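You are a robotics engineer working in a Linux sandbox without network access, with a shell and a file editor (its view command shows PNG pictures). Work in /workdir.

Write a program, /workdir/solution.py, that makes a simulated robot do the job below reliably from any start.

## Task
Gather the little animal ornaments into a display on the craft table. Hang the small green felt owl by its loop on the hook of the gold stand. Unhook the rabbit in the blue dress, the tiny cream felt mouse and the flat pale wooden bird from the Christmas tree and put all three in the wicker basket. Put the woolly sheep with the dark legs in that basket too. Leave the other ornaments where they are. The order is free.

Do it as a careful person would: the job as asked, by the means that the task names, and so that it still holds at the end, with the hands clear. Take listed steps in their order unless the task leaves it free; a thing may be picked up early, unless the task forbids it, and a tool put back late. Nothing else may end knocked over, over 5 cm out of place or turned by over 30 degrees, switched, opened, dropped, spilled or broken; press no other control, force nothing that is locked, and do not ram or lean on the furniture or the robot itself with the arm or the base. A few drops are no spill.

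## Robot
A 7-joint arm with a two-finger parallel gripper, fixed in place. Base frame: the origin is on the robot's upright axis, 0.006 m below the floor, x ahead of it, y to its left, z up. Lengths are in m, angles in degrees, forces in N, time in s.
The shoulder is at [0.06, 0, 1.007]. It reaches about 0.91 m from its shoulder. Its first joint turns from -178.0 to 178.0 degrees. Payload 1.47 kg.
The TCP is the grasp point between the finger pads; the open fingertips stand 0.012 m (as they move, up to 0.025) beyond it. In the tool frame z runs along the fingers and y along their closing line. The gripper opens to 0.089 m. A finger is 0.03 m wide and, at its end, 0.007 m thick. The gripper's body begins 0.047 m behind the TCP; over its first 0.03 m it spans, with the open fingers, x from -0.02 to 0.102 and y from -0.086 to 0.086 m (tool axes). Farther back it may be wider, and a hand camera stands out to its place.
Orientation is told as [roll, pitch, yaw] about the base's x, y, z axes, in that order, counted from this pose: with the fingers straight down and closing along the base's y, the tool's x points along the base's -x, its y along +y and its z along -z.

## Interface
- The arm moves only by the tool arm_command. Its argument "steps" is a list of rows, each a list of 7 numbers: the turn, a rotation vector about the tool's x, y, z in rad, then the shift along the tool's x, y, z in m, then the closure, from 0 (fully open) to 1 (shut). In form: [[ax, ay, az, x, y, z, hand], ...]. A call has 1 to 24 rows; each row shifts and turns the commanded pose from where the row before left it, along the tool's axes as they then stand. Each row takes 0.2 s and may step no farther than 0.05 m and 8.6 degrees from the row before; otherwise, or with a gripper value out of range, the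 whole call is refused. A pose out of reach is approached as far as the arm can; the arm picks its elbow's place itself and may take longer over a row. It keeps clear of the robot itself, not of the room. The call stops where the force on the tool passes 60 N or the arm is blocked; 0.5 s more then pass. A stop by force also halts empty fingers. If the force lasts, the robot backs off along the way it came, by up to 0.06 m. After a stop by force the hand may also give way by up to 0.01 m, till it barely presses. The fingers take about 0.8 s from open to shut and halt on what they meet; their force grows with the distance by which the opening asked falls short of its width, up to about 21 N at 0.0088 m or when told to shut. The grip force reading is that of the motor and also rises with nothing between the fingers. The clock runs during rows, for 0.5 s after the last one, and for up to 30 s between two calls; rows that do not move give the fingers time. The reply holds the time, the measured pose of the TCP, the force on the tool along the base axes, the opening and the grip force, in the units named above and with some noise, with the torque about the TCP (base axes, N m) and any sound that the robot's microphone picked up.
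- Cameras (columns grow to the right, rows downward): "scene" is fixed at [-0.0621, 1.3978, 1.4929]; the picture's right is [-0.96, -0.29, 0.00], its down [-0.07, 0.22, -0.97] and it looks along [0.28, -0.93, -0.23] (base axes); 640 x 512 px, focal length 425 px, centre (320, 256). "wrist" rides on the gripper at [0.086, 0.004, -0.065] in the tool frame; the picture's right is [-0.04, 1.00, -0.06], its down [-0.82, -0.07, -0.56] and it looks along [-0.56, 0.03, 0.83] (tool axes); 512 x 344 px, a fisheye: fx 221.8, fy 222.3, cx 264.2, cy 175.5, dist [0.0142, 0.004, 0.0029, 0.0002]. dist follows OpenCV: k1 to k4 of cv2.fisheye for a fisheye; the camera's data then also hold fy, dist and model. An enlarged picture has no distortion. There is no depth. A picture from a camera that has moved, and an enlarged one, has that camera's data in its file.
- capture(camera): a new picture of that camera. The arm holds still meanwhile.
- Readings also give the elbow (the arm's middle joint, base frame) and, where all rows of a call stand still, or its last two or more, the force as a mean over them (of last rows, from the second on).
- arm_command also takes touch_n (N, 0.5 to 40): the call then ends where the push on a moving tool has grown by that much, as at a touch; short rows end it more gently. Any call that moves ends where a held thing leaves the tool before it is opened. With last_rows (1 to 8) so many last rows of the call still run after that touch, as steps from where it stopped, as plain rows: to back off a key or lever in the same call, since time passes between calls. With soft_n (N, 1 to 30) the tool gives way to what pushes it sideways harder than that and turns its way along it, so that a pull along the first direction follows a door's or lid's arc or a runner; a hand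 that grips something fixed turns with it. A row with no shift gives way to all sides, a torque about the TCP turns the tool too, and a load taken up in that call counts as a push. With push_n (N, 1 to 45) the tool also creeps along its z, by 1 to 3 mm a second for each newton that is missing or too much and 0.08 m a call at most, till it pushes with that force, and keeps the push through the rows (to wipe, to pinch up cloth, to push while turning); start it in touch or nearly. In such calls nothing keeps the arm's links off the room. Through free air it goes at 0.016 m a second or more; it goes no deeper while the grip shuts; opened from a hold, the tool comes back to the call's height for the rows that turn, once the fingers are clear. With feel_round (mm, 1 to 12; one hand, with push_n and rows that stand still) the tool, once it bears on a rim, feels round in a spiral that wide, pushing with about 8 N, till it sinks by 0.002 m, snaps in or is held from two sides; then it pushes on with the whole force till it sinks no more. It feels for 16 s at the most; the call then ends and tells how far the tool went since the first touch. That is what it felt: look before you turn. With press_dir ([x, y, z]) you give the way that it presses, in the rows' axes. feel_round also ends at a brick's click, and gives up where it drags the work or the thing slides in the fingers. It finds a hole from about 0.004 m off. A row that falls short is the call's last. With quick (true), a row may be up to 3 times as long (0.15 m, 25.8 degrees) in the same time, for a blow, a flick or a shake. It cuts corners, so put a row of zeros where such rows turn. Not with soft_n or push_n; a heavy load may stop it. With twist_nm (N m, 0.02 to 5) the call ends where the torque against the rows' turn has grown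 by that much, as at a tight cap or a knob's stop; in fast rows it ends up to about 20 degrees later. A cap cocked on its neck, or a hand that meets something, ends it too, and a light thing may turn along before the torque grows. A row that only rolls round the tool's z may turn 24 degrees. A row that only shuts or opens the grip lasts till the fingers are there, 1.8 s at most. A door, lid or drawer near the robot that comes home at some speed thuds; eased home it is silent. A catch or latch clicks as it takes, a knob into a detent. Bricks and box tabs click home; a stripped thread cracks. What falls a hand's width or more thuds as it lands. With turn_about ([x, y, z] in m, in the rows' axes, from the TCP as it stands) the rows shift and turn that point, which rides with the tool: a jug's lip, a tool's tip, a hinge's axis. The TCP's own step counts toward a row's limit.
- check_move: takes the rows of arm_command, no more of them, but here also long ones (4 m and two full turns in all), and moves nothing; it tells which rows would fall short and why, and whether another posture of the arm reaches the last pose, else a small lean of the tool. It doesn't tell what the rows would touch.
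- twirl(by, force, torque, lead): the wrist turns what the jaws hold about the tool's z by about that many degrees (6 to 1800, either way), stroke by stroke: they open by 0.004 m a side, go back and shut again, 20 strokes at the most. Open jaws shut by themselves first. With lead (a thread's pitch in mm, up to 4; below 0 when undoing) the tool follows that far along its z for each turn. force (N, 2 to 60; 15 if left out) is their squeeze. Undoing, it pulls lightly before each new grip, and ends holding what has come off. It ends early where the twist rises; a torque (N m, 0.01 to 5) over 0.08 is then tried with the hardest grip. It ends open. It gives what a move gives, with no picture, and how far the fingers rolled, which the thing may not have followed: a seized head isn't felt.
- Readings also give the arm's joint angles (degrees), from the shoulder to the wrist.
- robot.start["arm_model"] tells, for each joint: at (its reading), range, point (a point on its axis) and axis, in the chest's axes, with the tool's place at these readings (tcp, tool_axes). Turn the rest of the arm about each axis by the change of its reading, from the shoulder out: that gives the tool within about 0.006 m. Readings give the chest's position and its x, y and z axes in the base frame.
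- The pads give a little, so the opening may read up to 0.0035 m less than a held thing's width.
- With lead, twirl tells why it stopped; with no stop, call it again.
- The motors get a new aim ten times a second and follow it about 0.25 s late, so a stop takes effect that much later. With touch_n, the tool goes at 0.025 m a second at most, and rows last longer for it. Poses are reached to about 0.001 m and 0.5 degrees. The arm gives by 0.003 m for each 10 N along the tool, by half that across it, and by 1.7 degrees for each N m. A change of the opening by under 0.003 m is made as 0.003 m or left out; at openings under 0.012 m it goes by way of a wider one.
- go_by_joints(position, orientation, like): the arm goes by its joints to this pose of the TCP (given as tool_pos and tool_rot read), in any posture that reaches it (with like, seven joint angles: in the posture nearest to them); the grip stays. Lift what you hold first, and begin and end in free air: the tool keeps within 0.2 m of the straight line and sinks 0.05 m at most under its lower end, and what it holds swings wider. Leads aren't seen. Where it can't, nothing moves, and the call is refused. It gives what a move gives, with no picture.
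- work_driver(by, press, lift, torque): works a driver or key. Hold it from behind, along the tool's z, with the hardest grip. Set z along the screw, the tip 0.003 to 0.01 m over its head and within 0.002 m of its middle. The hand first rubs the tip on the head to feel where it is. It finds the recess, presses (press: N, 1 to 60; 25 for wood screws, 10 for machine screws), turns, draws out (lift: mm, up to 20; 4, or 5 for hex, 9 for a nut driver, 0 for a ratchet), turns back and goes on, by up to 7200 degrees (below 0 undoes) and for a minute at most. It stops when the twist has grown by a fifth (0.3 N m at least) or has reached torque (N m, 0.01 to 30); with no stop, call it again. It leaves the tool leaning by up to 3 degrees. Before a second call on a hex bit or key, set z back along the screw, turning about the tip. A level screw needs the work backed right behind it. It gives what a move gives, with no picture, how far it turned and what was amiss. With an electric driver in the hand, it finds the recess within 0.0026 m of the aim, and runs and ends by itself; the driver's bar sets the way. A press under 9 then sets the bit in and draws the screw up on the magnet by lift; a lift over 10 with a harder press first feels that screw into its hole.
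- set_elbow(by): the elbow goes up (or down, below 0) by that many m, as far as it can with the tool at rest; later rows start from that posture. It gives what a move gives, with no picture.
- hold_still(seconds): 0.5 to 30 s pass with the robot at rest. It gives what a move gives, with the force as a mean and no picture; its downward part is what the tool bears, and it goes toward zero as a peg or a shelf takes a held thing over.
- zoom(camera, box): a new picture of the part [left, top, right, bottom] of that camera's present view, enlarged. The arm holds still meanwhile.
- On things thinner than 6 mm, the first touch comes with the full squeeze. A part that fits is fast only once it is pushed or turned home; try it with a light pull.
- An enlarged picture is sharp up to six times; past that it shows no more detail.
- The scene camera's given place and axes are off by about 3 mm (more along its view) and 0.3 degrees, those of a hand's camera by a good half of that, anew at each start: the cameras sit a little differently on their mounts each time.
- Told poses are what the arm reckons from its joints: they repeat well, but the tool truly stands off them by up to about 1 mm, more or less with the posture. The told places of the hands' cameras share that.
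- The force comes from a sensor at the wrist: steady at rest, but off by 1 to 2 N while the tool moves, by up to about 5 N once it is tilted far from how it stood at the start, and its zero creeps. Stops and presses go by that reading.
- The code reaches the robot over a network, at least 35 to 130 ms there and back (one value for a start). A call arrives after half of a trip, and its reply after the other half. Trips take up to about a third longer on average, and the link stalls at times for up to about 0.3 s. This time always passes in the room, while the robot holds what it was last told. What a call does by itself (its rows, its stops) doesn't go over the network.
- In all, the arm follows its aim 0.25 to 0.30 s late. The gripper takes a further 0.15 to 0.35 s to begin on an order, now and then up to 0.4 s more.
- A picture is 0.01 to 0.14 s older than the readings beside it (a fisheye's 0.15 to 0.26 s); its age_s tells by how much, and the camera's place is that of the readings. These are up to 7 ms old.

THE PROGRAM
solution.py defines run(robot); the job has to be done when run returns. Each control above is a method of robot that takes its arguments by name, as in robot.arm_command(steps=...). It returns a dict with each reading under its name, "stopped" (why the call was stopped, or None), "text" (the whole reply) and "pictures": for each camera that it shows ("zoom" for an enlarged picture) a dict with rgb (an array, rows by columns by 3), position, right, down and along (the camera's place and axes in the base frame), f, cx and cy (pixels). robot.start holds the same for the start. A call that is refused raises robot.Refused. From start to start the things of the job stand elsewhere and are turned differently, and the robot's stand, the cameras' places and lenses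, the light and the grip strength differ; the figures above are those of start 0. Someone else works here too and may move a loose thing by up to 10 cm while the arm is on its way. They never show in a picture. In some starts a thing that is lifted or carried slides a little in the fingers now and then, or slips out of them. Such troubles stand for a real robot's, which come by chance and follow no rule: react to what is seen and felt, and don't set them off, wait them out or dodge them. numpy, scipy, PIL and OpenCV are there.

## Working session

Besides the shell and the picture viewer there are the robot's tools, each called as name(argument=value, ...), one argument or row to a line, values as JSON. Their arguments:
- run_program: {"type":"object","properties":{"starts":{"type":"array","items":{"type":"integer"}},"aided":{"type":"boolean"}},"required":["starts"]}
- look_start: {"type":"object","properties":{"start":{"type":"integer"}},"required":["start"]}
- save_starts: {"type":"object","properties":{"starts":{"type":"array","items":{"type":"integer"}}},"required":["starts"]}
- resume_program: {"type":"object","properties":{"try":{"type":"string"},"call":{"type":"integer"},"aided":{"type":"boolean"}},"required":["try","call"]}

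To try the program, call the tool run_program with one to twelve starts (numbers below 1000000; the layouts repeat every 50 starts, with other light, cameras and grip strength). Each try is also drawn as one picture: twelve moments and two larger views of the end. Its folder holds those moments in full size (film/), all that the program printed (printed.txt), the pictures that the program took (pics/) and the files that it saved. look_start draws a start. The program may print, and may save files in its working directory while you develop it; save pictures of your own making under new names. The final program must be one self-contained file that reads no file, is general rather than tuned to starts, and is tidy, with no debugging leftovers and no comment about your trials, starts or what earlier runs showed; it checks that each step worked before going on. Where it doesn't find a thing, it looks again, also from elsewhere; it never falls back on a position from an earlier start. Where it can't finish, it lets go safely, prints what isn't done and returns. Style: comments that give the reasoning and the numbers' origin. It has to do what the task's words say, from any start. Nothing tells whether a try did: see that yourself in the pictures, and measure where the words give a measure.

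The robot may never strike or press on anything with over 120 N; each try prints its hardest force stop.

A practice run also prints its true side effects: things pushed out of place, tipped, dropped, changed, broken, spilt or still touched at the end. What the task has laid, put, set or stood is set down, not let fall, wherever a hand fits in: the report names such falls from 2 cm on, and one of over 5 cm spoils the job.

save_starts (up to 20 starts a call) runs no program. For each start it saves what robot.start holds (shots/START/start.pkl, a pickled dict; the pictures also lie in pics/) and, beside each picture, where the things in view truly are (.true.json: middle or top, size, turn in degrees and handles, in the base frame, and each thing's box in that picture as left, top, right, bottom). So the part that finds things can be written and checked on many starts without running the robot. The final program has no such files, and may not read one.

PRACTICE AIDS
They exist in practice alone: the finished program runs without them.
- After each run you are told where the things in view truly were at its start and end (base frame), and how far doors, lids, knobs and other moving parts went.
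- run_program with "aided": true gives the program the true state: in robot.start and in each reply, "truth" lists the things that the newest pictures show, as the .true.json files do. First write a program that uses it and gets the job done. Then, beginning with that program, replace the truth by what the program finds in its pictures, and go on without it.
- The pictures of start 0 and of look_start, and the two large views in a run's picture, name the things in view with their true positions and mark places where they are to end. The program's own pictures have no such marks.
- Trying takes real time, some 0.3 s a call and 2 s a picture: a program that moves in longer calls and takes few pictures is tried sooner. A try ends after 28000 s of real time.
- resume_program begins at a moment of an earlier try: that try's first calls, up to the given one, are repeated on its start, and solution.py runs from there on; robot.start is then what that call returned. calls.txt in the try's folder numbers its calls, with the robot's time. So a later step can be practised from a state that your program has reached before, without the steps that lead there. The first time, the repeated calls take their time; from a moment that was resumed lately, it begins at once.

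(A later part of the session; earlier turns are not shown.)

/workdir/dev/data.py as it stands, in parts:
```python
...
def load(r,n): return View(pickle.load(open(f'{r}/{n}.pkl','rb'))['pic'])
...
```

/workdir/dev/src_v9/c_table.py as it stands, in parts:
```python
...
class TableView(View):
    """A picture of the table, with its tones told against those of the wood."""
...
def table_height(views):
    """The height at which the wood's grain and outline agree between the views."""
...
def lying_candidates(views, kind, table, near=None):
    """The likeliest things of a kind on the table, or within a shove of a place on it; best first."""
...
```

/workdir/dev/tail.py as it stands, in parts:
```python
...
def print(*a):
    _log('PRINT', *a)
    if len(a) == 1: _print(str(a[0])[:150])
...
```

```bash
cd /workdir; cat src/c_table.py src/f_room.py
```

```text
# ----------------------------------------------------------------------------
# Seeing the things on the table
# ----------------------------------------------------------------------------


class TableView(View):
    """A picture of the table, with its tones told against those of the wood."""

    def __init__(self, picture):
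        super().__init__(picture)
        # The table top is by far the largest bright, warm surface in view. Warmth is capped, or the
        # gold foot would outshine it; the lowest rows show the hand.
        red, _, blue = np.moveaxis(blur(self.rgb, 2), -1, 0)
        warmth = np.minimum(1.3 * red - blue, 0.55 * red)
        warmth[-len(warmth) // 5:] = 0
        tones = self.tones()
        coarseness = np.log(blur(np.abs(tones[..., 0] - blur(tones[..., 0], 1.2)), 2) + 0.002)
        tones = np.dstack([tones, coarseness])
        tones -= np.median(tones[warmth > 0.7 * np.percentile(warmth, 95)], 0)
        self.gold = tones[..., 2]
        # A tint is brightness, redness, yellowness and coarseness, scaled to a like spread on bare wood.
        self.tint = tones * np.float32([0.2, 1, 1, 0.08])
        self.wood = np.abs(blur(self.tint[..., :3], 1)).max(2) < 0.07


def table_places(height, spacing):
    """A level grid over what the arm reaches ahead of it and to its sides."""
    places = grid(np.arange(-0.25, 1.05, spacing), np.arange(-1, 1, spacing), [height])
    return places[np.abs(np.linalg.norm(places[:, :2], axis=1) - 0.66) < 0.39]


def table_height(views):
    """The height at which the wood's grain and outline agree between the views."""
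    details = []
    for view in views:
        bright = cv2.erode(np.uint8(view.tint[..., 0] > -0.07), np.ones((7, 7)))
        detail = (blur(view.tint, 0.7) - blur(view.tint, 3)) * [3, 1, 1, 0]
        details.append(np.clip(detail, -0.02, 0.02) * (bright * (blur(view.wood, 15) > 0.4))[..., None])

    def agreement(height):
        seen = np.array([v.sample(d, table_places(height, 4 * MM)) for v, d in zip(views, details)])
        return (seen.sum(0)**2).sum() / ((seen**2).sum() + 1e-9)

    rough = max(np.arange(0.6, 0.95, 8 * MM), key=agreement)
    return float(max(rough + MM * np.arange(-8, 9), key=agreement))


class Pattern:
    """How a thing looks from above: patches of tint, with a margin of bare wood around them.

    Each patch is (x, y, half length, half width) in mm and a tint. `height` is that of its widest
    outline over the table; `squareness` is 2 for ellipses and more for rounded boxes.
    """

    def __init__(self, patches, height, spacing, squareness=2):
        self.height = height
        self.hue = np.multiply(patches[0][1], [0, 1, 1, 1])  # what is left of its main tint in any shade
        self.radius = MM * min(patches[0][0][2:])
        steps = spacing * np.arange(-40, 41)
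        points = grid(steps, steps, [0]) @ turn(UP, 17)  # askew, so no row runs along an edge
        tints, used = np.zeros((len(points), 4)), np.zeros(len(points), bool)
        for patch, tint in patches:
            offsets, halves = points[:, :2] - MM * np.array(patch[:2]), MM * np.array(patch[2:])
            tints[np.linalg.norm(offsets / halves, squareness, axis=1) < 1] = tint
            used |= np.linalg.norm(offsets / (halves + 3 * spacing), squareness, axis=1) < 1
        self.points, self.inside = points[used], tints[used].any(1)
        self.middle, self.length = self.points[self.inside].mean(0), np.ptp(self.points[self.inside], axis=0).max()
        sides = (unit(self.points - self.middle + 1e-9) @ heading(np.arange(0.0, 360, 20)).T > 0.9)
        sides[self.inside] = False
        self.sides = np.float32(sides / sides.sum(0))  # weights that average the margin sector by sector
        # Tints far outside the pattern's own belong to the floor or the tree, and must not dominate.
        slack = 0.3 * np.ptp(tints, axis=0)
        self.lowest, self.highest = np.float32([tints.min(0) - slack, tints.max(0) + slack])
        self.slopes = np.float32(np.linalg.qr(self.points + UP)[0])
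        self.tints = self.evened(np.float32(tints[used]))

    def evened(self, tints):
        """Tints without their mean and without any steady slope, such as the edge of a shadow gives."""
        return tints - self.slopes @ (self.slopes.T @ tints)

    def spill(self, tints):
        """How far the hue goes on past the outline on its worst side: about 1 on the tip of a larger thing."""
        hue = tints @ np.float32(self.hue)
        sides = hue @ self.sides
        wood = np.median(sides, 1)
        return (sides.max(1) - wood) / np.maximum(hue[:, self.inside].mean(1) - wood, 1e-6)

    def likeness(self, views, positions, rotations):
        """Correlation with the pictures, 1 at best; contrasts as faint as the grain count little."""
        points, values = placed(self.points, positions, rotations), []
        for view in views:
            tints = view.sample(view.tint, points)
            seen = self.evened(np.clip(tints, self.lowest, self.highest))
            spread = np.sqrt(((seen**2).mean((1, 2)) + 0.015**2) * (self.tints**2).mean())
            # Wicker and gold share their hue with the floor beyond the table's edge.
            doubt = 0.4 * ramp(self.spill(tints), 0.8, 1.2) if self.hue[2] < 0 else 0
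            values.append((seen * self.tints).mean((1, 2)) / spread * (1 - doubt))
        # The two best views count: the hand or the basket may hide a thing from the others.
        return np.sort(values, 0)[-2:].mean(0)


# Tints as measured against the wood. The animals lie with the knot at the origin and the loop along x.
GREEN_FELT, WING = (0.06, -0.13, -0.02, 0), (0.05, -0.07, -0.04, 0)
WOOL, DARK_FELT = (0.08, -0.10, -0.08, 0), (-0.07, 0, -0.15, 0)
CREAM, BLUE_FELT = (0.04, -0.09, -0.13, 0), (0.04, -0.2, -0.26, 0)
WICKER, GOLD = (-0.03, 0, 0.09, 0.09), (0, -0.05, 0.25, 0)
PATTERNS = {
    "owl": Pattern([((-33, 0, 17.5, 12), GREEN_FELT), ((-11.5, 0, 11, 13.7), GREEN_FELT),
                    ((-31, 13.5, 13, 3), WING), ((-31, -13.5, 13, 3), WING)], 15 * MM, 2.5 * MM),
    "sheep": Pattern([((-17, 4, 16, 23), WOOL), ((-13, 25, 5, 5), WOOL), ((-11, -21, 6, 9), DARK_FELT),
                      ((-41, -6, 9, 3.5), DARK_FELT), ((-41, 16, 9, 3.5), DARK_FELT)], 15 * MM, 3 * MM),
    "mouse": Pattern([((-25, 0, 12, 7), CREAM), ((-5, 0, 7, 5.5), CREAM)], 10 * MM, 2 * MM),
    "bird": Pattern([((-20, 0, 10, 22), CREAM), ((-10, -2, 8, 10), CREAM), ((-25, -19, 5, 8), CREAM),
                     ((-17, 22, 4, 8), CREAM)], 4 * MM, 2.5 * MM),
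    "rabbit": Pattern([((-84, 0, 25, 21), BLUE_FELT), ((-62, 0, 19, 16), BLUE_FELT), ((-33, 0, 10, 11), CREAM),
                       ((-12, 0, 12, 7), CREAM), ((-119, 0, 10, 9), CREAM)], 20 * MM, 4 * MM),
    "basket": Pattern([((0, 0, 134, 97), WICKER)], 88 * MM, 9 * MM, squareness=7),
    "foot": Pattern([((0, 0, 58, 58), GOLD)], 6 * MM, 6 * MM),
}


class Lying(NamedTuple):
    likeness: float
    middle: np.ndarray
    yaw: float
    origin: np.ndarray


def fit_lying(views, kind, middle):
    """A thing near a guess at its middle, fitted both ways round: the likelier way first."""
    pattern = PATTERNS[kind]

    def pose(rows):
        # The last parameter's sign tells which side is up.
        R = turn(UP, rows[:, 3]) @ turn(X, 180 * (rows[:, 4] < 0))
        return rows[:, :3] - R @ pattern.middle, R

    def score(rows):
        return pattern.likeness(views, *pose(rows))

    # Only several views can tell the height.
    reach, rise = 0.12 * pattern.length, 4 * MM if len(views) > 1 else 0
    rows = np.append(middle, [0, 0]) + grid([0], [0], [0], np.arange(0, 360, 20), [-1, 1])
    rough, _ = climb(score, rows, [reach, reach, rise, 10, 0], rounds=4, samples=150)
    fits = []
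    for yaw in rough[3], rough[3] + 180:
        sides = [climb(score, [*rough[:3], yaw, side], [reach / 2, reach / 2, rise, 5, 0], rounds=5, samples=50)
                 for side in (-1, 1)]
        best, likeness = max(sides, key=lambda side: side[1])
        fits.append(Lying(likeness, best[:3], best[3], pose(best[None])[0][0]))
    return sorted(fits, key=lambda fit: -fit.likeness)


def lying_candidates(views, kind, table, near=None):
    """The likeliest things of a kind on the table, or within a shove of a place on it; best first."""
    pattern = PATTERNS[kind]
    places = table_places(table + pattern.height, max(5 * MM, pattern.radius / 6))
    if near is not None:
        places = places[np.linalg.norm(level(places - near), axis=1) < 0.14]
    ring = pattern.radius * heading(np.arange(0.0, 360, 30))
    inner, outer = places[:, None] + 0.6 * ring[::3], places[:, None] + ring * (1.3 + 0.02 / pattern.radius)
    # A cheap first sieve: the right hue in the middle, and wood rather than that hue around it.
    merits = []
    for view in views:
        hue = np.clip(view.tint @ pattern.hue / (pattern.hue @ pattern.hue), 0, 0.8)
        merits.append((view.sample(hue, inner).mean(1) - view.sample(hue, outer).mean(1))
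                      * np.sqrt(view.sample(view.wood, outer).mean(1)))
    chosen = best_apart(places, np.sort(merits, 0)[-2:].mean(0), 0.03 + pattern.radius, 6 if near is None else 3)
    fits = [fit_lying(views, kind, places[i])[0] for i in chosen]
    return sorted(fits, key=lambda fit: -fit.likeness)


# The stand's 6 mm rod from its upturned tip down to the middle of its foot, with the hook along x.
ROD = MM * np.array([(76, 0, 306), (65.5, 0, 298), (-11, 0, 298), (-41, 0, 287), (-48, 0, 183),
                     (-35, 0, 70), (0, 0, 15)])
ROD_THICKNESS = 6 * MM


def rod_score(views, feet, yaws):
    """The share of the stand's upper half that shows as a line yellower than what lies behind it."""
    points, directions = along_polyline(ROD[:5], 6 * MM)
    R = turn(UP, yaws)
    points, directions = placed(points, feet, R), placed(directions, 0 * feet, R)
    return np.mean([np.tanh(line_contrast(v, v.gold, points, directions, 0.7 * ROD_THICKNESS) / 0.15)
                    .clip(0).mean(1) for v in views], 0)


class Stand:
    """The gold stand, fitted near a guess at its foot."""

    def __init__(self, views, foot):
        def score(rows):
            return rod_score(views, rows[:, :3], rows[:, 3])

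        steps = MM * np.arange(-16, 17, 4)
        rows = np.append(foot, 0) + grid(steps, steps, steps[3:-3], np.arange(0, 360, 5))
        best, self.score = climb(score, rows[np.argsort(-score(rows))[:8]], [3 * MM] * 3 + [3])
        self.foot, self.yaw = best[:3], best[3]
        self.out = heading(self.yaw)
        self.tip, self.bend = self.foot + ROD[:2] @ turn(UP, self.yaw).T

    def offset_in(self, view):
        """Where an enlarged view shows the stand, against where it was measured; and how clearly.

        The whole outline is matched, ends and all: seen along its hook, the stand is one straight line.
        """
        width = view.pixels(ROD_THICKNESS, self.tip)
        corners = view.project(self.foot + ROD @ turn(UP, self.yaw).T)
        rod = cv2.polylines(np.zeros_like(view.gold), [np.int32(corners)], False, 1, round(width))
        gold = ramp(view.gold - np.median(view.gold), 0.1, 0.4)
        rod, gold = (blur(image, 0.2 * width) - blur(image, width) for image in (rod, gold))
        # The search goes three times as far as the fixed camera's usual error. The outline's top is never cut off.
        margin = round(4 * width)
        match = cv2.matchTemplate(np.pad(gold, ((margin, 0), (0, 0))), rod[:-margin, margin:-margin],
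                                  cv2.TM_CCORR_NORMED)
        _, clarity, _, corner = cv2.minMaxLoc(match)
        return view.axes[:, :2] @ np.subtract(corner, margin) * ROD_THICKNESS / width, clarity


# ----------------------------------------------------------------------------
# Room for the hand
# ----------------------------------------------------------------------------

BASKET_FLOOR, BASKET_RIM = 8 * MM, 0.10  # over the table
BASE_HALVES, RIM_HALVES = np.array([[0.112, 0.075], [0.137, 0.1]])  # its outer half length and half width
CLEARANCE = 8 * MM  # about twice the error of the basket's measured place


class Animal(NamedTuple):
    """All in mm, as measured on the things."""
    grip: float  # how far from the knot the pads take it
    width: float  # between the pads, unsqueezed
    span: float  # at its widest, as it lies on the table
    area: float  # what it hides of the basket's floor from above, in square mm
    balls: list  # its shape, as (place along its length from the knot, radius), from feet to loop


ANIMALS = {
    "sheep": Animal(20, 50, 50, 1250, [(-42, 15), (-20, 22), (15, 15)]),
    "mouse": Animal(25, 18, 25, 450, [(-25, 10), (-5, 7), (17, 15)]),
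    "bird": Animal(14, 10, 60, 500, [(-19, 22), (17, 16)]),
    "rabbit": Animal(31, 30, 30, 2500, [(-118, 10), (-88, 21), (-63, 17), (-33, 12), (-13, 9), (17, 16)]),
    "owl": Animal(26, 30, 30, 1100, [(-28, 22), (17, 16)]),
}


def hand_outline(gap):
    """Corners of the fingers, knuckles, body and camera in the tool's frame."""
    knuckles = 0.055 + 0.35 * gap
    return np.vstack([grid([-0.015, 0.015], [-gap / 2 - 0.008, gap / 2 + 0.008], [fingertips(gap)]),
                      grid([-0.02, 0.02], [-knuckles, 0, knuckles], [-0.03, -0.055, -0.077]),
                      grid([-0.04, 0.04], [-0.06, 0, 0.06], [-0.07]),
                      grid([0.05, 0.075, 0.102], [-0.035, 0.035], [-0.047, -0.077])])


def hand_depth(axes, gap):
    """How far the hand reaches down under the TCP."""
    return -(axes[..., 2, :] @ hand_outline(gap).T).min(-1)


def outside_box(points, halves, corner=0.025):
    """The level distance from a box with rounded corners; negative inside it."""
    beyond = np.abs(points[..., :2]) - halves + corner
    return np.linalg.norm(beyond.clip(0), axis=-1) + beyond.max(-1).clip(None, 0) - corner


def room_in_basket(points):
    """How far points (in the basket's frame) are from its sloping wall, taken a few percent small."""
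    halves = [0.095, 0.060] + np.clip(points[..., 2:] / BASKET_RIM, 0, 1) * [0.022, 0.020]
    return np.maximum(-outside_box(points, halves), points[..., 2] - BASKET_RIM)


def room_around_basket(points):
    """The same from outside. The wall is at its widest 15 mm under the top of the plaited rim."""
    halves = BASE_HALVES + ramp(points[..., 2:], 0, BASKET_RIM - 0.015) * (RIM_HALVES - BASE_HALVES)
    return np.maximum(outside_box(points, halves), points[..., 2] - BASKET_RIM)


def basket_frame(basket, table):
    return level(basket.middle) + table * UP, turn(UP, basket.yaw)


def beside_basket(point, basket):
    """How far a point lies outside the basket's rim, and the way that leads away from the wall."""
    points = (point + MM * np.eye(4, 3, -1) - basket.middle) @ turn(UP, basket.yaw)
    gaps = outside_box(points, RIM_HALVES, corner=0.06)
    return gaps[0], (gaps[1:] - gaps[0]) / MM


def way_up(place, hand, basket):
    """The steepest way up from the table that leads the hand and an animal in it past the basket's leaning wall."""
    ways = UP + np.outer(np.arange(0, 0.41, 0.1), beside_basket(place, basket)[1])
    points = np.vstack([hand, place + 0.035 * heading(np.arange(0.0, 360, 45))])
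    swept = points + ways[:, None, None] * np.arange(0.02, BASKET_RIM, 0.01)[:, None, None]
    origin, R = basket_frame(basket, place[2])
    return ways[np.argmax(np.minimum(room_around_basket((swept - origin) @ R).min((1, 2)), CLEARANCE))]


class Grip(NamedTuple):
    position: np.ndarray  # of the TCP, with the fingertips on the table
    axes: np.ndarray
    room: float  # what basket, stand and reach leave it; negative if it does not fit
    way_up: np.ndarray  # to free air, for each metre of rise


def table_grip(place, yaws, gap, basket, foot):
    """A grip at a place on the table, as near as it can be to straight down and to one of {yaw: its cost}."""
    rows = grid(list(yaws), np.arange(-45, 46, 15), np.arange(-40, 41, 10), np.arange(-14, 15, 7))
    axes = aim(rows[:, 0] + rows[:, 1], 90 + rows[:, 2]) @ turn(X, rows[:, 3])
    places = place + hand_depth(axes, gap)[:, None] * UP
    hand = placed(hand_outline(gap), places, axes)
    origin, R = basket_frame(basket, place[2])
    wrists = level(places - 0.25 * axes[..., 2] - foot.middle)
    room = np.min([room_around_basket((hand - origin) @ R).min(1),
                   np.linalg.norm(level(hand - foot.middle), axis=-1).min(1) - 0.055,  # the stand's foot
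                   np.linalg.norm(wrists, axis=-1) - 0.14,  # its hook
                   wrists @ heading(azimuth(foot.middle) + 90) + 0.11,  # the twigs beyond the table's end
                   REACH + 0.012 - stretch(places + 0.05 * UP, axes)], 0)
    rolled = np.abs(roll(place, axes))
    cost = ([yaws[wanted] for wanted in rows[:, 0]] + np.abs(rows[:, 1:]) @ [0.2, 0.1, 0.3]
            + np.where(rolled < ROLL, 0.01 * rolled, np.inf))
    best = np.argmax((np.minimum(room, CLEARANCE) + 10 * np.minimum(room, 0)) / MM - cost)
    return Grip(places[best], axes[best], room[best], way_up(place, hand[best], basket))


def free_spots(basket, table, taken, balls, gap):
    """Three unlike tool poses that lay a thing on the basket's floor, clear of the wall and of what is taken."""
    rows = grid(np.arange(-0.07, 0.071, 0.01), np.arange(-0.04, 0.041, 0.01), [0, 90, 180, 270], [0, 12, 24])
    rolled = np.abs(wrap(basket.yaw + rows[:, 2] - azimuth(basket.middle)))
    axes = aim(rows[:, 2], 90 - rows[:, 3])
    places = level(rows[:, :3]) + (BASKET_FLOOR + hand_depth(axes, gap))[:, None] * UP
    offsets, radii = balls.T
    middles = placed(np.outer(offsets, X) + [0, 0, 0.008], places, axes)
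    origin, R = basket_frame(basket, table)
    room = np.min([room_in_basket(placed(hand_outline(gap), places, axes)).min(1),
                   (room_in_basket(middles) - radii).min(1) + 4 * MM,
                   REACH + 0.012 - stretch(origin + places @ R.T + BASKET_RIM * UP, R @ axes)], 0)
    covered = np.linalg.norm(middles[:, :, None, :2] - taken[:, :2], axis=-1) < radii[:, None] + 8 * MM
    # Room for the hand comes first. Small things go outward, to leave the middle to the long rabbit.
    merit = (np.minimum(room, 0.012) / MM - 0.15 * covered.any(1).sum(1) - 0.005 * rows[:, 3]**2
             + np.abs(middles[:, :-1, :2].mean(1)) @ [40, 30] - np.where(rolled < ROLL, 0.004 * rolled, np.inf))
    chosen = best_apart(np.hstack([places, middles[:, 0]]), merit, 0.04, 3)
    return [(origin + R @ places[i], R @ axes[i]) for i in chosen]


def taken_floor(view, basket, table):
    """The points of the basket's floor (in its frame) where something brighter and greyer than wicker lies."""
    points = grid(np.arange(-0.11, 0.111, 5 * MM), np.arange(-0.07, 0.071, 5 * MM), [BASKET_FLOOR + 0.01])
    origin, R = basket_frame(basket, table)
    pale = view.sample(view.tones(1.5) @ [1, -1, -2], origin + points @ R.T)
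    return points[pale > np.median(pale) + 0.45]  # the weave varies by half as much


def bareness(views, place):
    """The share of bare wood within 6 cm of a place on the table, the nearer parts counting more."""
    offsets = grid(*[np.arange(-0.06, 0.061, 5 * MM)] * 2, [0])
    bare = np.max([view.sample(view.wood, place + offsets) for view in views], 0)
    return np.average(bare, weights=ramp(np.linalg.norm(offsets, axis=1), 0.06, 0))


def bare_spot(view, table, foot):
    """The place with the most bare wood around it, within easy reach and two hand's widths from the stand."""
    places = table_places(table, 0.01)
    bare = view.sample(blur(view.wood, 2), places) > 0.8
    spots = places[bare & (radial(places) < 0.68) & (np.linalg.norm(places - foot.middle, axis=1) > 0.2)]
    if not len(spots):
        raise Trouble("no bare spot was seen on the table")
    return spots[np.argmax(KDTree(places[~bare]).query(spots)[0])]
```

```bash
cd /workdir; cat dev/tail.py; cat dev/xo.py; cat dev/tr.py; cat dev/ed.py; cat dev/pp.py dev/pk.py dev/lg.sh
```

```text
# ---- development only ----
import sys as _sys, pickle as _pickle, traceback as _tb
np.set_printoptions(precision=3, suppress=True, linewidth=200)
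_T = {}
_NAMES = dict(owl='felt owl ornament', sheep='felt sheep ornament', basket='wicker basket', foot='ornament display stand', mouse='felt mouse ornament', rabbit='felt rabbit ornament', bird='wooden bird ornament')
class _Spy:
    def __init__(s, robot):
        s.r = robot; s.start = robot.start; s.Refused = robot.Refused; s.n = 0; s.see(robot.start)
    def see(s, r):
        t = r.get('truth')
        if r.get('tool_pos') is not None: s.last = r
        for x in (t['things'] if isinstance(t, dict) else t or []): _T[x['name']] = x
    def __getattr__(s, name):
        def call(**kw):
            s.n += 1
            st = [f for f in _tb.extract_stack() if f.name not in ('call', 'wait', 'back_out', 'let_go', 'follow', 'move', 'feel', 'swing', 'grip', 'picture', 'close_up', 'place_camera', '<lambda>', '<dictcomp>', '<listcomp>')][-1]
            r = getattr(s.r, name)(**kw); s.see(r)
            if name in ('capture', 'zoom'):
                pic = r['pictures']['zoom' if name == 'zoom' else kw['camera']]
                _pickle.dump(dict(pic=pic, truth=_T, p=s.last['tool_pos'], rot=s.last['tool_rot'], gap=s.last['finger_gap']), open(f"{s.n:03d}_{st.name}_{kw['camera'][0]}.pkl", 'wb'))
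            else:
                extra = [l for l in r['text'].split('\n') if l.split(':')[0] not in ('t', 'tool_pos', 'tool_rot', 'ft_force', 'ft_torque', 'finger_gap', 'grip_force', 'joint angles', 'elbow', 'chest position', 'chest axes', 'mean force', "joints allow a turn about the tool's z of")]
                _log(s.n, f'{st.name}:{st.lineno}', 't%.0f' % r['t'], np.array(r['tool_pos']), np.array(r['joint angles']).round().astype(int), np.array(r['ft_force']).round(1), r['finger_gap'], r['grip_force'], *[e.replace('the force on the tool changed by as much as was asked', 'TOUCH') for e in extra])
            return r
        return call
def _log(*a): _print(*a, file=_LOG)
_print = print
def print(*a):
    _log('PRINT', *a)
    if len(a) == 1: _print(str(a[0])[:150])
def _watch(cls):
    init = cls.__init__
    def wrapped(self, *a, **k):
        init(self, *a, **k)
        if not any(f.name.endswith('_candidates') for f in _tb.extract_stack()): _show(self)
    cls.__init__ = wrapped
def _show(f, tag=''): _log('   FIT', type(f).__name__, tag, *[f'{k}={round(float(v), 2) if isinstance(v, (float, np.floating)) else v}' for k, v in (f._asdict() if hasattr(f, '_asdict') else vars(f)).items() if np.size(v) <= 3 and not isinstance(v, list)])
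for _n in ('Hanging', 'Stand'):
    if _n in globals(): _watch(globals()[_n])
def _cands(fn):
    def wrapped_candidates(*a, **k):
        c = fn(*a, **k)
        for f in c[:2]: _show(f, f'{a[1] if isinstance(a[1], str) else "far"}/{len(a[0])}')
        return c
    return wrapped_candidates
lying_candidates = _cands(lying_candidates); hanging_candidates = _cands(hanging_candidates)
def _fits(fn):
    def wrapped(*a, **k):
        c = fn(*a, **k)
        if not any(f.name.endswith('_candidates') for f in _tb.extract_stack()):
            _show(*((c[0], f'fit:{a[1]}/{len(a[0])}') if isinstance(c, list) else (c, _tb.extract_stack()[-2].name)))
        return c
    return wrapped
fit_lying = _fits(fit_lying); fit_loop = _fits(fit_loop)
_run = run
def run(robot):
    global _LOG
    _LOG = open('log.txt', 'w', buffering=1)
    try: _run(_Spy(robot))
    except Exception: _log(_tb.format_exc()); _print(_tb.format_exc()[-300:])

def _owl(arm):
    arm.robot.zoom(camera="wrist", box=[150, 60, 370, 280])
    o, h = _T['felt owl ornament'], _T['display stand hook']
    out = heading(h['yaw'] + 270); d = np.array(o['centre']) - h['top']
    return '%5.1f %4.1f %5.1f y%4d t%d |' % (1e3 * d @ out, 1e3 * d @ heading(h['yaw']), 1e3 * d[2], wrap(o['yaw'] - h['yaw']), o['tilt'])
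def _out(): return heading(_T['display stand hook']['yaw'] + 270)
def _watch_owl(arm, tag, waits=(3,)):
    s = [_owl(arm)]
    for w in waits: arm.wait(w); s.append(_owl(arm))
    _print(tag, *s)
def _state(arm):
    _owl(arm); o, h = _T['felt owl ornament'], _T['display stand hook']
    return np.array(o['centre']), wrap(o['yaw'] - h['yaw'] + 69, 180), np.array(h['top'])
def _trials(robot, trials, wait=4):
    arm = Arm(robot); arm.closure = 1
    p, R = arm.position, arm.axes
    c, skew, top = _state(arm)
    R0 = turn(UP, -skew) @ R; off = R.T @ (p - c)
    for want, z in trials:
        arm.move(arm.position + 0.004 * UP)
        c, skew, top = _state(arm)
        T = turn(UP, want - skew); goal = top + 0.008 * _out() + z * MM * UP
        arm.move(goal + 0.004 * UP + T @ (arm.position - c), T @ arm.axes, step=0.005)
        arm.move(arm.position - 0.004 * UP)
        held = _owl(arm)
        arm.let_go(0.055)
        _watch_owl(arm, f'{want} {z} {held}', (wait,))
        c, skew, top = _state(arm)
        if c[2] < top[2] - 0.06: return
        Rn = turn(UP, skew) @ R0
        arm.move(c + Rn @ off, Rn)
        arm.take(); arm.carrying = False
class _Rig:
    def __init__(s, robot):
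        s.arm = arm = Arm(robot); arm.closure = 1
        c, skew, s.top = _state(arm); s.out = _out()
        s.R0 = turn(UP, -skew) @ arm.axes; s.off = arm.axes.T @ (arm.position - c)
        s.fwd = unit(level(s.R0[:, 2])); s.fwd = unit(s.fwd - s.out * (s.fwd @ s.out))
        arm.let_go(0.055)
    def s(s):
        c, skew, top = _state(s.arm); s.top = top; s.skew = skew
        if c[2] < top[2] - 0.06: raise Trouble('fell')
        return 1e3 * (c - top) @ s.out
    def pose(s, at, yaw=0):
        R = turn(UP, yaw) @ s.R0
        return s.top + at * MM * s.out - 0.039 * UP + R @ s.off, R
    def hold(s, at, yaw=0):
        arm = s.arm; arm.closure = 0.2
        arm.move(*s.pose(s.s()), step=0.01); arm.take(); arm.carrying = False
        p, R = s.pose(at, yaw)
        arm.move(arm.position + 0.004 * UP); arm.move(p + 0.004 * UP, R, step=0.005); arm.move(p)
    def verdict(s):
        s.arm.grip(0.085); a = s.s(); s.arm.wait(1.5); b = s.s()
        return ('S%d/%d' % (b, s.skew)) if abs(a - b) < 1.3 else 'c'
    def run(s, variants, n):
        for name, f in variants.items():
            _print(name, *[(f(i), s.verdict())[1] for i in range(n)], flush=True)
    def held(s, at, up=0.5, yaw=0, swing=0, lean=0):
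        arm = s.arm; arm.closure = 0.3
        arm.move(*s.pose(s.s() - 4), step=0.01); arm.take(); arm.carrying = False
        arm.move(arm.position + 0.006 * UP)
        c, skew, top = _state(arm)
        T = turn(s.fwd, lean) @ turn(s.out, swing) @ turn(UP, yaw - skew)
        pivot = c + 0.039 * UP; goal = top + at * MM * s.out + up * MM * UP
        arm.move(goal + 0.006 * T[:, 2] + T @ (arm.position - pivot), T @ arm.axes, step=0.003)
        arm.move(arm.position - 0.006 * T[:, 2], step=0.003)
    def check(s):
        a = s.s(); s.arm.wait(1.0); b = s.s()
        return ('S%d/%d/%d' % (b, s.skew, _T['felt owl ornament']['tilt'])) if abs(a - b) < 1.3 else 'c'
    def releases(s, cases, n):
        for kw in cases:
            res = []
            for i in range(n):
                s.held(**kw)
                if i == 0: res.append(_owl(s.arm))
                s.arm.grip(0.075); res.append(s.check())
            _print(*[f'{k}={v}' for k, v in kw.items()], *res, flush=True)
    def film(s, name, n, wait=0):
        frames = []
        for i in range(n):
            r = s.arm.robot.r.zoom(camera="wrist", box=[195, 70, 335, 230]); s.arm.robot.see(r)
            o = _T['felt owl ornament']
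            frames.append((r.get('t'), r['pictures']['zoom'].get('age_s'), r['pictures']['zoom']['rgb'], o['centre'], o['yaw'], o['tilt']))
            if wait: __import__('time').sleep(wait)
        _pickle.dump(frames, open(name + '.film', 'wb'))
    def herd(s):
        arm = s.arm; arm.closure = 1 - 0.075 / WIDEST
        a = s.s(); p, R = s.pose(a - 4)
        arm.move(level(p - 0.05 * s.fwd) + arm.position[2] * UP); arm.move(p - 0.05 * s.fwd, R); arm.move(p + 0.02 * s.fwd)
        arm.move(s.pose(22 + 21.5)[0] + 0.02 * s.fwd, step=3 * MM)
        arm.move(s.pose(20)[0] - 0.04 * s.fwd)
    def press(s, force, step, wait=0.5):
        arm = s.arm; R = aim(bearing(s.fwd), 8); arm.closure = 1 - 0.0 / WIDEST
        def at(a, up): return s.top + a * MM * s.out + up * MM * UP - R @ [-0.015, 0, 0.010]
        if arm.position[2] < s.top[2]: arm.move(at(15, 8) - 0.05 * s.fwd, R); arm.move(at(14, 8), R)
        a = s.s() - 3
        arm.move(at(a, 6), R)
        clear = arm.move(at(a, -8), step=1 * MM, touch=force)
        arm.wait(wait); z = 1e3 * (arm.position - at(a, 0))[2]; f = arm.force[2]
        st = _owl(arm)
        arm.move(arm.position + 0.002 * UP, step=step * MM); arm.move(arm.position + 0.003 * UP)
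        res = s.check()
        _log('PRESS', force, step, clear, 'a %.1f z %.1f f %.1f' % (a, z, f - arm.force[2]), st, res)
        return res
import sys,numpy as np
names=sys.argv[1].split(',')
rows=[l.split()[1:] for r in sys.argv[2:] for l in open(f'/workdir/runs/{r}/log.txt') if l.startswith('TRIAL')]
X=np.array([r[:-1] for r in rows],float); S=np.array([r[-1]!='c' for r in rows])
print(len(S),S.sum())
for i,n in enumerate(names):
    o=np.argsort(X[:,i]); print(n,*['[%.1f..%.1f] %.2f'%(X[p[0],i],X[p[-1],i],S[p].mean()) for p in np.array_split(o,5)])
if S.sum()<25:
    for r in rows:
        if r[-1]!='c': print(*r)
def sub(f,*pairs):
    p='/workdir/src/'+f+'.py';s=open(p).read()
    for a,b in zip(pairs[::2],pairs[1::2]):
        assert s.count(a)==1,(s.count(a),a)
        s=s.replace(a,b)
    open(p,'w').write(s)
from data import *
# usage: pp.py cols size run:lastN ...   (pictures from pics/)
ims=[];n=int(sys.argv[2])
for g in sys.argv[3:]:
    run,sel=g.split(':')
    fs=sorted(glob.glob('/workdir/runs/'+run+'/pics/*.png'))
    fs=fs[-int(sel):] if sel.isdigit() else sorted(glob.glob('/workdir/runs/'+run+'/pics/'+sel+'.png'))
    for f in fs:
        im=cv2.imread(f)[...,::-1].copy()
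        k=n/max(im.shape[:2]);im=cv2.resize(im,None,fx=k,fy=k,interpolation=cv2.INTER_AREA)
        cv2.putText(im,f.split('_start')[1][:-4].replace('/pics',''),(2,12),0,0.42,(255,255,0),1);ims.append(im)
tile(ims,int(sys.argv[1]))
from data import *
# usage: pk.py cols size globs...
ims=[];n=int(sys.argv[2])
for g in sys.argv[3:]:
    for f in sorted(glob.glob('/workdir/runs/'+g+'*.pkl')):
        im=np.array(pickle.load(open(f,'rb'))['pic']['rgb'])
        k=n/max(im.shape[:2]);im=cv2.resize(im,None,fx=k,fy=k,interpolation=cv2.INTER_AREA)
        cv2.putText(im,f.split('_start')[1][:-4],(2,12),0,0.42,(255,255,0),1);ims.append(im)
tile(ims,int(sys.argv[1]))
sed -e 's/; the commanded pose now lies.*//' -e 's/stopped in row/row/' -e 's/  */ /g' /workdir/runs/$1/log.txt | grep -v '^ [ F]*\(File\|~\|self\|\^\)'
```

```bash
cd /workdir; ls runs/049_start454/ runs/049_start454/pics | head -150 | tr '\n' ' '; cat runs/049_start454/printed.txt; cat dev/data.py
```

```text
runs/049_start454/: calls.txt film film.png pics printed.txt solution.py  runs/049_start454/pics: 000_scene.json 000_scene.png 000_wrist.json 000_wrist.png 001_wrist.json 001_wrist.png 002_scene.json 002_scene.png 009_wrist.json 009_wrist.png 014_wrist.json 014_wrist.png 016_wrist.json 016_wrist.png 019_wrist.json 019_wrist.png 021_wrist.json 021_wrist.png 024_wrist.json 024_wrist.png 026_zoom.json 026_zoom.png 029_zoom.json 029_zoom.png 031_zoom.json 031_zoom.png 043_wrist.json 043_wrist.png 058_wrist.json 058_wrist.png 060_wrist.json 060_wrist.png 067_wrist.json 067_wrist.png 069_wrist.json 069_wrist.png 071_wrist.json 071_wrist.png 074_zoom.json 074_zoom.png 076_zoom.json 076_zoom.png 078_zoom.json 078_zoom.png 080_zoom.json 080_zoom.png 085_zoom.json 085_zoom.png 087_zoom.json 087_zoom.png 090_zoom.json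 090_zoom.png 121_wrist.json 121_wrist.png 124_wrist.json 124_wrist.png 137_wrist.json 137_wrist.png 146_zoom.json 146_zoom.png 148_zoom.json 148_zoom.png 150_zoom.json 150_zoom.png 180_wrist.json 180_wrist.png 183_wrist.json 183_wrist.png 197_wrist.json 197_wrist.png 199_wrist.json 199_wrist.png 201_wrist.json 201_wrist.png 206_wrist.json 206_wrist.png 208_wrist.json 208_wrist.png 210_wrist.json 210_wrist.png 212_wrist.json 212_wrist.png 215_wrist.json 215_wrist.png 222_zoom.json 222_zoom.png 224_zoom.json 224_zoom.png 226_zoom.json 226_zoom.png 255_wrist.json 255_wrist.png 258_wrist.json 258_wrist.png 266_wrist.json 266_wrist.png 274_wrist.json 274_wrist.png 287_wrist.json 287_wrist.png 289_wrist.json 289_wrist.png 291_wrist.json 291_wrist.png 295_wrist.json 295_wrist.png 297_wrist.json 297_wrist.png 299_wrist.json 299_wrist.png 301_wrist.json 301_wrist.png 304_wrist.json 304_wrist.png 306_wrist.json 306_wrist.png 308_wrist.json 308_wrist.png 314_wrist.json 314_wrist.png 316_wrist.json 316_wrist.png 318_wrist.json 318_wrist.png 320_wrist.json 320_wrist.png 323_wrist.json 323_wrist.png 325_wrist.json 325_wrist.png 327_wrist.json 327_wrist.png 331_wrist.json 331_wrist.png 333_wrist.json 333_wrist.png 335_wrist.json 335_wrist.png 337_wrist.json 337_wrist.png 339_wrist.json The rabbit: the basket was not seen on the table.
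The rabbit: the basket was not seen on the table.
The rabbit: the basket was not seen on the table.
The rabbit: the basket was not seen on the table.
The rabbit: the basket was not seen on the table.
Not done: the rabbit.
import glob,pickle,sys,time
for f in sorted(glob.glob('/workdir/src/*.py')): exec(compile(open(f).read(),f,'exec'))
from PIL import Image
np.set_printoptions(precision=2,suppress=True,linewidth=200)
RUNS=sorted(glob.glob('/workdir/runs/008_start*'))+[f'/workdir/runs/007_start{s}' for s in (3,5,19)]
def load(r,n): return View(pickle.load(open(f'{r}/{n}.pkl','rb'))['pic'])
def truth(r):
    T=pickle.load(open(f'{r}/bird2.pkl','rb'))['truth'];rb=T['felt rabbit ornament']
    return T,np.array(rb['centre']),turn(UP,rb['yaw']+90)
def tile(ims,cols,name='m'):
    ims=[np.clip(i if i.ndim==3 else np.dstack([i]*3),0,255).astype(np.uint8) for i in ims]
    h=max(i.shape[0] for i in ims);w=max(i.shape[1] for i in ims)
    W=np.zeros((h*((len(ims)+cols-1)//cols),w*cols,3),np.uint8)
    for k,i in enumerate(ims): W[k//cols*h:k//cols*h+i.shape[0],k%cols*w:k%cols*w+i.shape[1]]=i
    Image.fromarray(W).save(f'/workdir/pics/{name}.png')
```

```bash
cd /workdir/dev; python3 pp.py 3 420 '049_start454:024_wrist' '049_start454:255_wrist' '049_start454:258_wrist' '049_start454:266_wrist' '049_start454:274_wrist' '049_start454:287_wrist' '049_start454:289_wrist' '049_start454:291_wrist' '049_start454:304_wrist'; sed -n 250,295p ../runs/049_start454/calls.txt | cut -c1-150
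```

```text
250 442.9 s arm_command
251 443.1 s capture
252 446.6 s arm_command
253 448.4 s go_by_joints
254 450.1 s arm_command
255 450.2 s capture
256 451.9 s arm_command
257 452.1 s capture
258 453.8 s arm_command
259 453.9 s capture
260 455.7 s arm_command
261 455.9 s capture
262 463.8 s arm_command
263 464.0 s capture
264 465.4 s arm_command
265 465.5 s capture
266 467.5 s arm_command
267 467.6 s capture
268 470.4 s arm_command
269 471.4 s go_by_joints
270 472.3 s arm_command
271 473.4 s go_by_joints
272 475.2 s arm_command
273 475.3 s capture
274 477.1 s arm_command
275 477.2 s capture
276 478.9 s arm_command
277 479.0 s capture
278 480.7 s arm_command
279 480.9 s capture
280 488.9 s arm_command
281 489.1 s capture
282 491.2 s arm_command
283 491.3 s capture
284 493.4 s arm_command
285 493.5 s capture
286 496.2 s arm_command
287 497.5 s go_by_joints
288 499.9 s arm_command
289 500.0 s capture
290 501.9 s arm_command
291 502.0 s capture
292 503.7 s arm_command
293 503.8 s capture
294 505.5 s arm_command
295 505.6 s capture
```

View /workdir/pics/m.png

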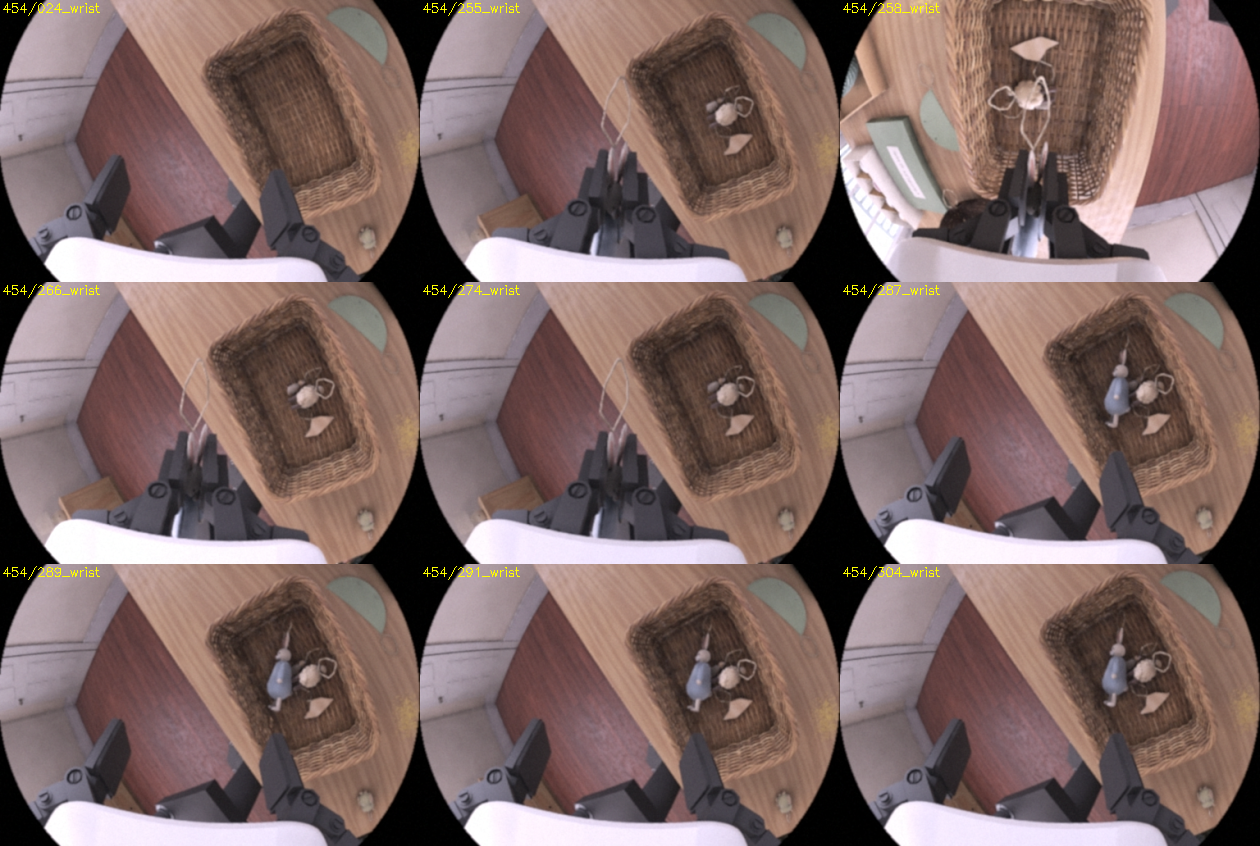

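```bash
cd /workdir/dev; cat > t_bk2.py <<'E'
from data import *
import json
def pic(r,n):
    d=json.load(open(f'/workdir/runs/{r}/pics/{n}.json'));d['rgb']=cv2.imread(f'/workdir/runs/{r}/pics/{n}.png')[...,::-1];return d
if __name__=='__main__':
    r='049_start454'
    print({k:v for k,v in pic(r,'024_wrist').items() if k!='rgb'})
    vs=[TableView(pic(r,f'{n:03d}_wrist')) for n in (14,16,19,21)]
    h=table_height(vs);b=lying_candidates(vs,'basket',h)[0];print(h,b)
    for n in (24,58,121,137,180,197,255,258,266,274,287,289,291,304):
        f=lying_candidates([TableView(pic(r,f'{n:03d}_wrist'))],'basket',h,b.middle)[0];print(n,round(f.likeness,3),f.middle*1e3,round(f.yaw%180,1))
E
python3 t_bk2.py; sed -n 222,250p ../runs/049_start454/calls.txt
```

```text
{'position': [0.5503, 0.3556, 1.1], 'right': [0.6763, -0.5608, -0.4775], 'down': [-0.5507, -0.8155, 0.1779], 'along': [-0.4892, 0.1426, -0.8604], 'f': 228.9, 'cx': 254.6, 'cy': 161.9, 'fy': 229.3, 'dist': [-0.0121, 0.0044, 0.0023, 0.001], 'model': 'fisheye', 'age_s': 0.246}
0.7590000000000001 Lying(likeness=0.4414777457714081, middle=array([0.52, 0.34, 0.86]), yaw=np.float64(80.60649802745087), origin=array([0.52, 0.34, 0.86]))
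24 0.454 [525.41 347.79 847.  ] 79.6
58 0.432 [528.82 347.4  847.  ] 81.1
121 0.48 [525.45 340.11 847.  ] 79.7
137 0.445 [524.51 345.96 847.  ] 80.7
180 0.471 [525.99 342.3  847.  ] 79.9
197 0.442 [530.47 348.82 847.  ] 81.5
255 0.459 [526.26 341.11 847.  ] 79.9
258 0.487 [532.61 348.14 847.  ] 79.3
266 0.468 [524.51 336.48 847.  ] 81.9
274 0.466 [524.36 337.43 847.  ] 81.4
287 0.404 [528.6  345.73 847.  ] 78.1
289 0.411 [529.3  347.89 847.  ] 81.0
291 0.392 [529.98 349.76 847.  ] 81.5
304 0.413 [527.68 345.11 847.  ] 79.9
222 390.0 s arm_command
223 393.3 s arm_command
224 394.9 s arm_command
225 396.6 s arm_command
226 399.1 s arm_command
227 401.8 s arm_command
228 401.9 s capture
229 404.4 s arm_command
230 407.3 s arm_command
231 410.5 s arm_command
232 412.2 s arm_command
233 413.9 s arm_command
234 415.9 s arm_command
235 416.1 s capture
236 419.2 s arm_command
237 422.2 s arm_command
238 425.9 s arm_command
239 427.6 s arm_command
240 429.3 s arm_command
241 431.0 s arm_command
242 432.6 s arm_command
243 434.5 s arm_command
244 436.2 s arm_command
245 438.0 s arm_command
246 439.9 s arm_command
247 440.0 s capture
248 441.3 s arm_command
249 441.5 s capture
250 442.9 s arm_command
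```

```bash
cd /workdir; cat > dev/t_bk3.py <<'E'
import glob,re,numpy as np
first=[];second=[];sv=[];sv2=[]
for f in sorted(glob.glob('/workdir/runs/0[34]*/log.txt')):
    L=[l for l in open(f)]
    a=[];b=[]
    for i,l in enumerate(L):
        if 'FIT Lying basket/1' in l and 'FIT Lying basket/1' not in L[i-1] and 'look_at_basket' in L[i-1]:
            a.append(float(re.search(r'likeness=([-\d.]+)',l)[1]))
            m=lambda s:np.array(re.search(r'middle=\[(.*?)\]',s)[1].split(),float)
            if np.linalg.norm(m(l)-m(L[i+1]))>0.04: b.append(float(re.search(r'likeness=([-\d.]+)',L[i+1])[1]))
        if 'FIT Lying basket/4' in l and 'FIT Lying basket/4' not in L[i-1]:
            sv.append(float(re.search(r'likeness=([-\d.]+)',l)[1]))
            m=lambda s:np.array(re.search(r'middle=\[(.*?)\]',s)[1].split(),float)
            if np.linalg.norm(m(l)-m(L[i+1]))>0.04: sv2.append(float(re.search(r'likeness=([-\d.]+)',L[i+1])[1]))
    if a: first.append((min(a),max(a),f.split('/')[-2]));second+=b
first.sort();print(len(first),first[:14]);print(sorted(second)[-15:]);print(sorted(sv)[:15],sorted(sv2)[-15:])
E
python3 dev/t_bk3.py
```

```text
111 [(0.22, 0.65, '033_start166'), (0.49, 0.61, '035_start206'), (0.5, 0.59, '036_start223'), (0.51, 0.59, '038_start319'), (0.52, 0.57, '031_start111'), (0.52, 0.61, '036_start225'), (0.53, 0.58, '031_start112'), (0.53, 0.59, '036_start226'), (0.53, 0.6, '031_start116'), (0.53, 0.6, '037_start262'), (0.53, 0.61, '035_start116'), (0.53, 0.64, '034_start168'), (0.54, 0.58, '038_start312'), (0.54, 0.6, '041_start357')]
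[0.43, 0.43, 0.44, 0.44, 0.45, 0.45, 0.45, 0.46, 0.47, 0.47, 0.48, 0.49, 0.5, 0.51, 0.53]
[0.23, 0.23, 0.24, 0.24, 0.26, 0.27, 0.27, 0.27, 0.27, 0.28, 0.42, 0.45, 0.45, 0.45, 0.46] [0.45, 0.46, 0.47, 0.47, 0.47, 0.47, 0.47, 0.48, 0.49, 0.49, 0.5, 0.51, 0.52, 0.54, 0.55]
```

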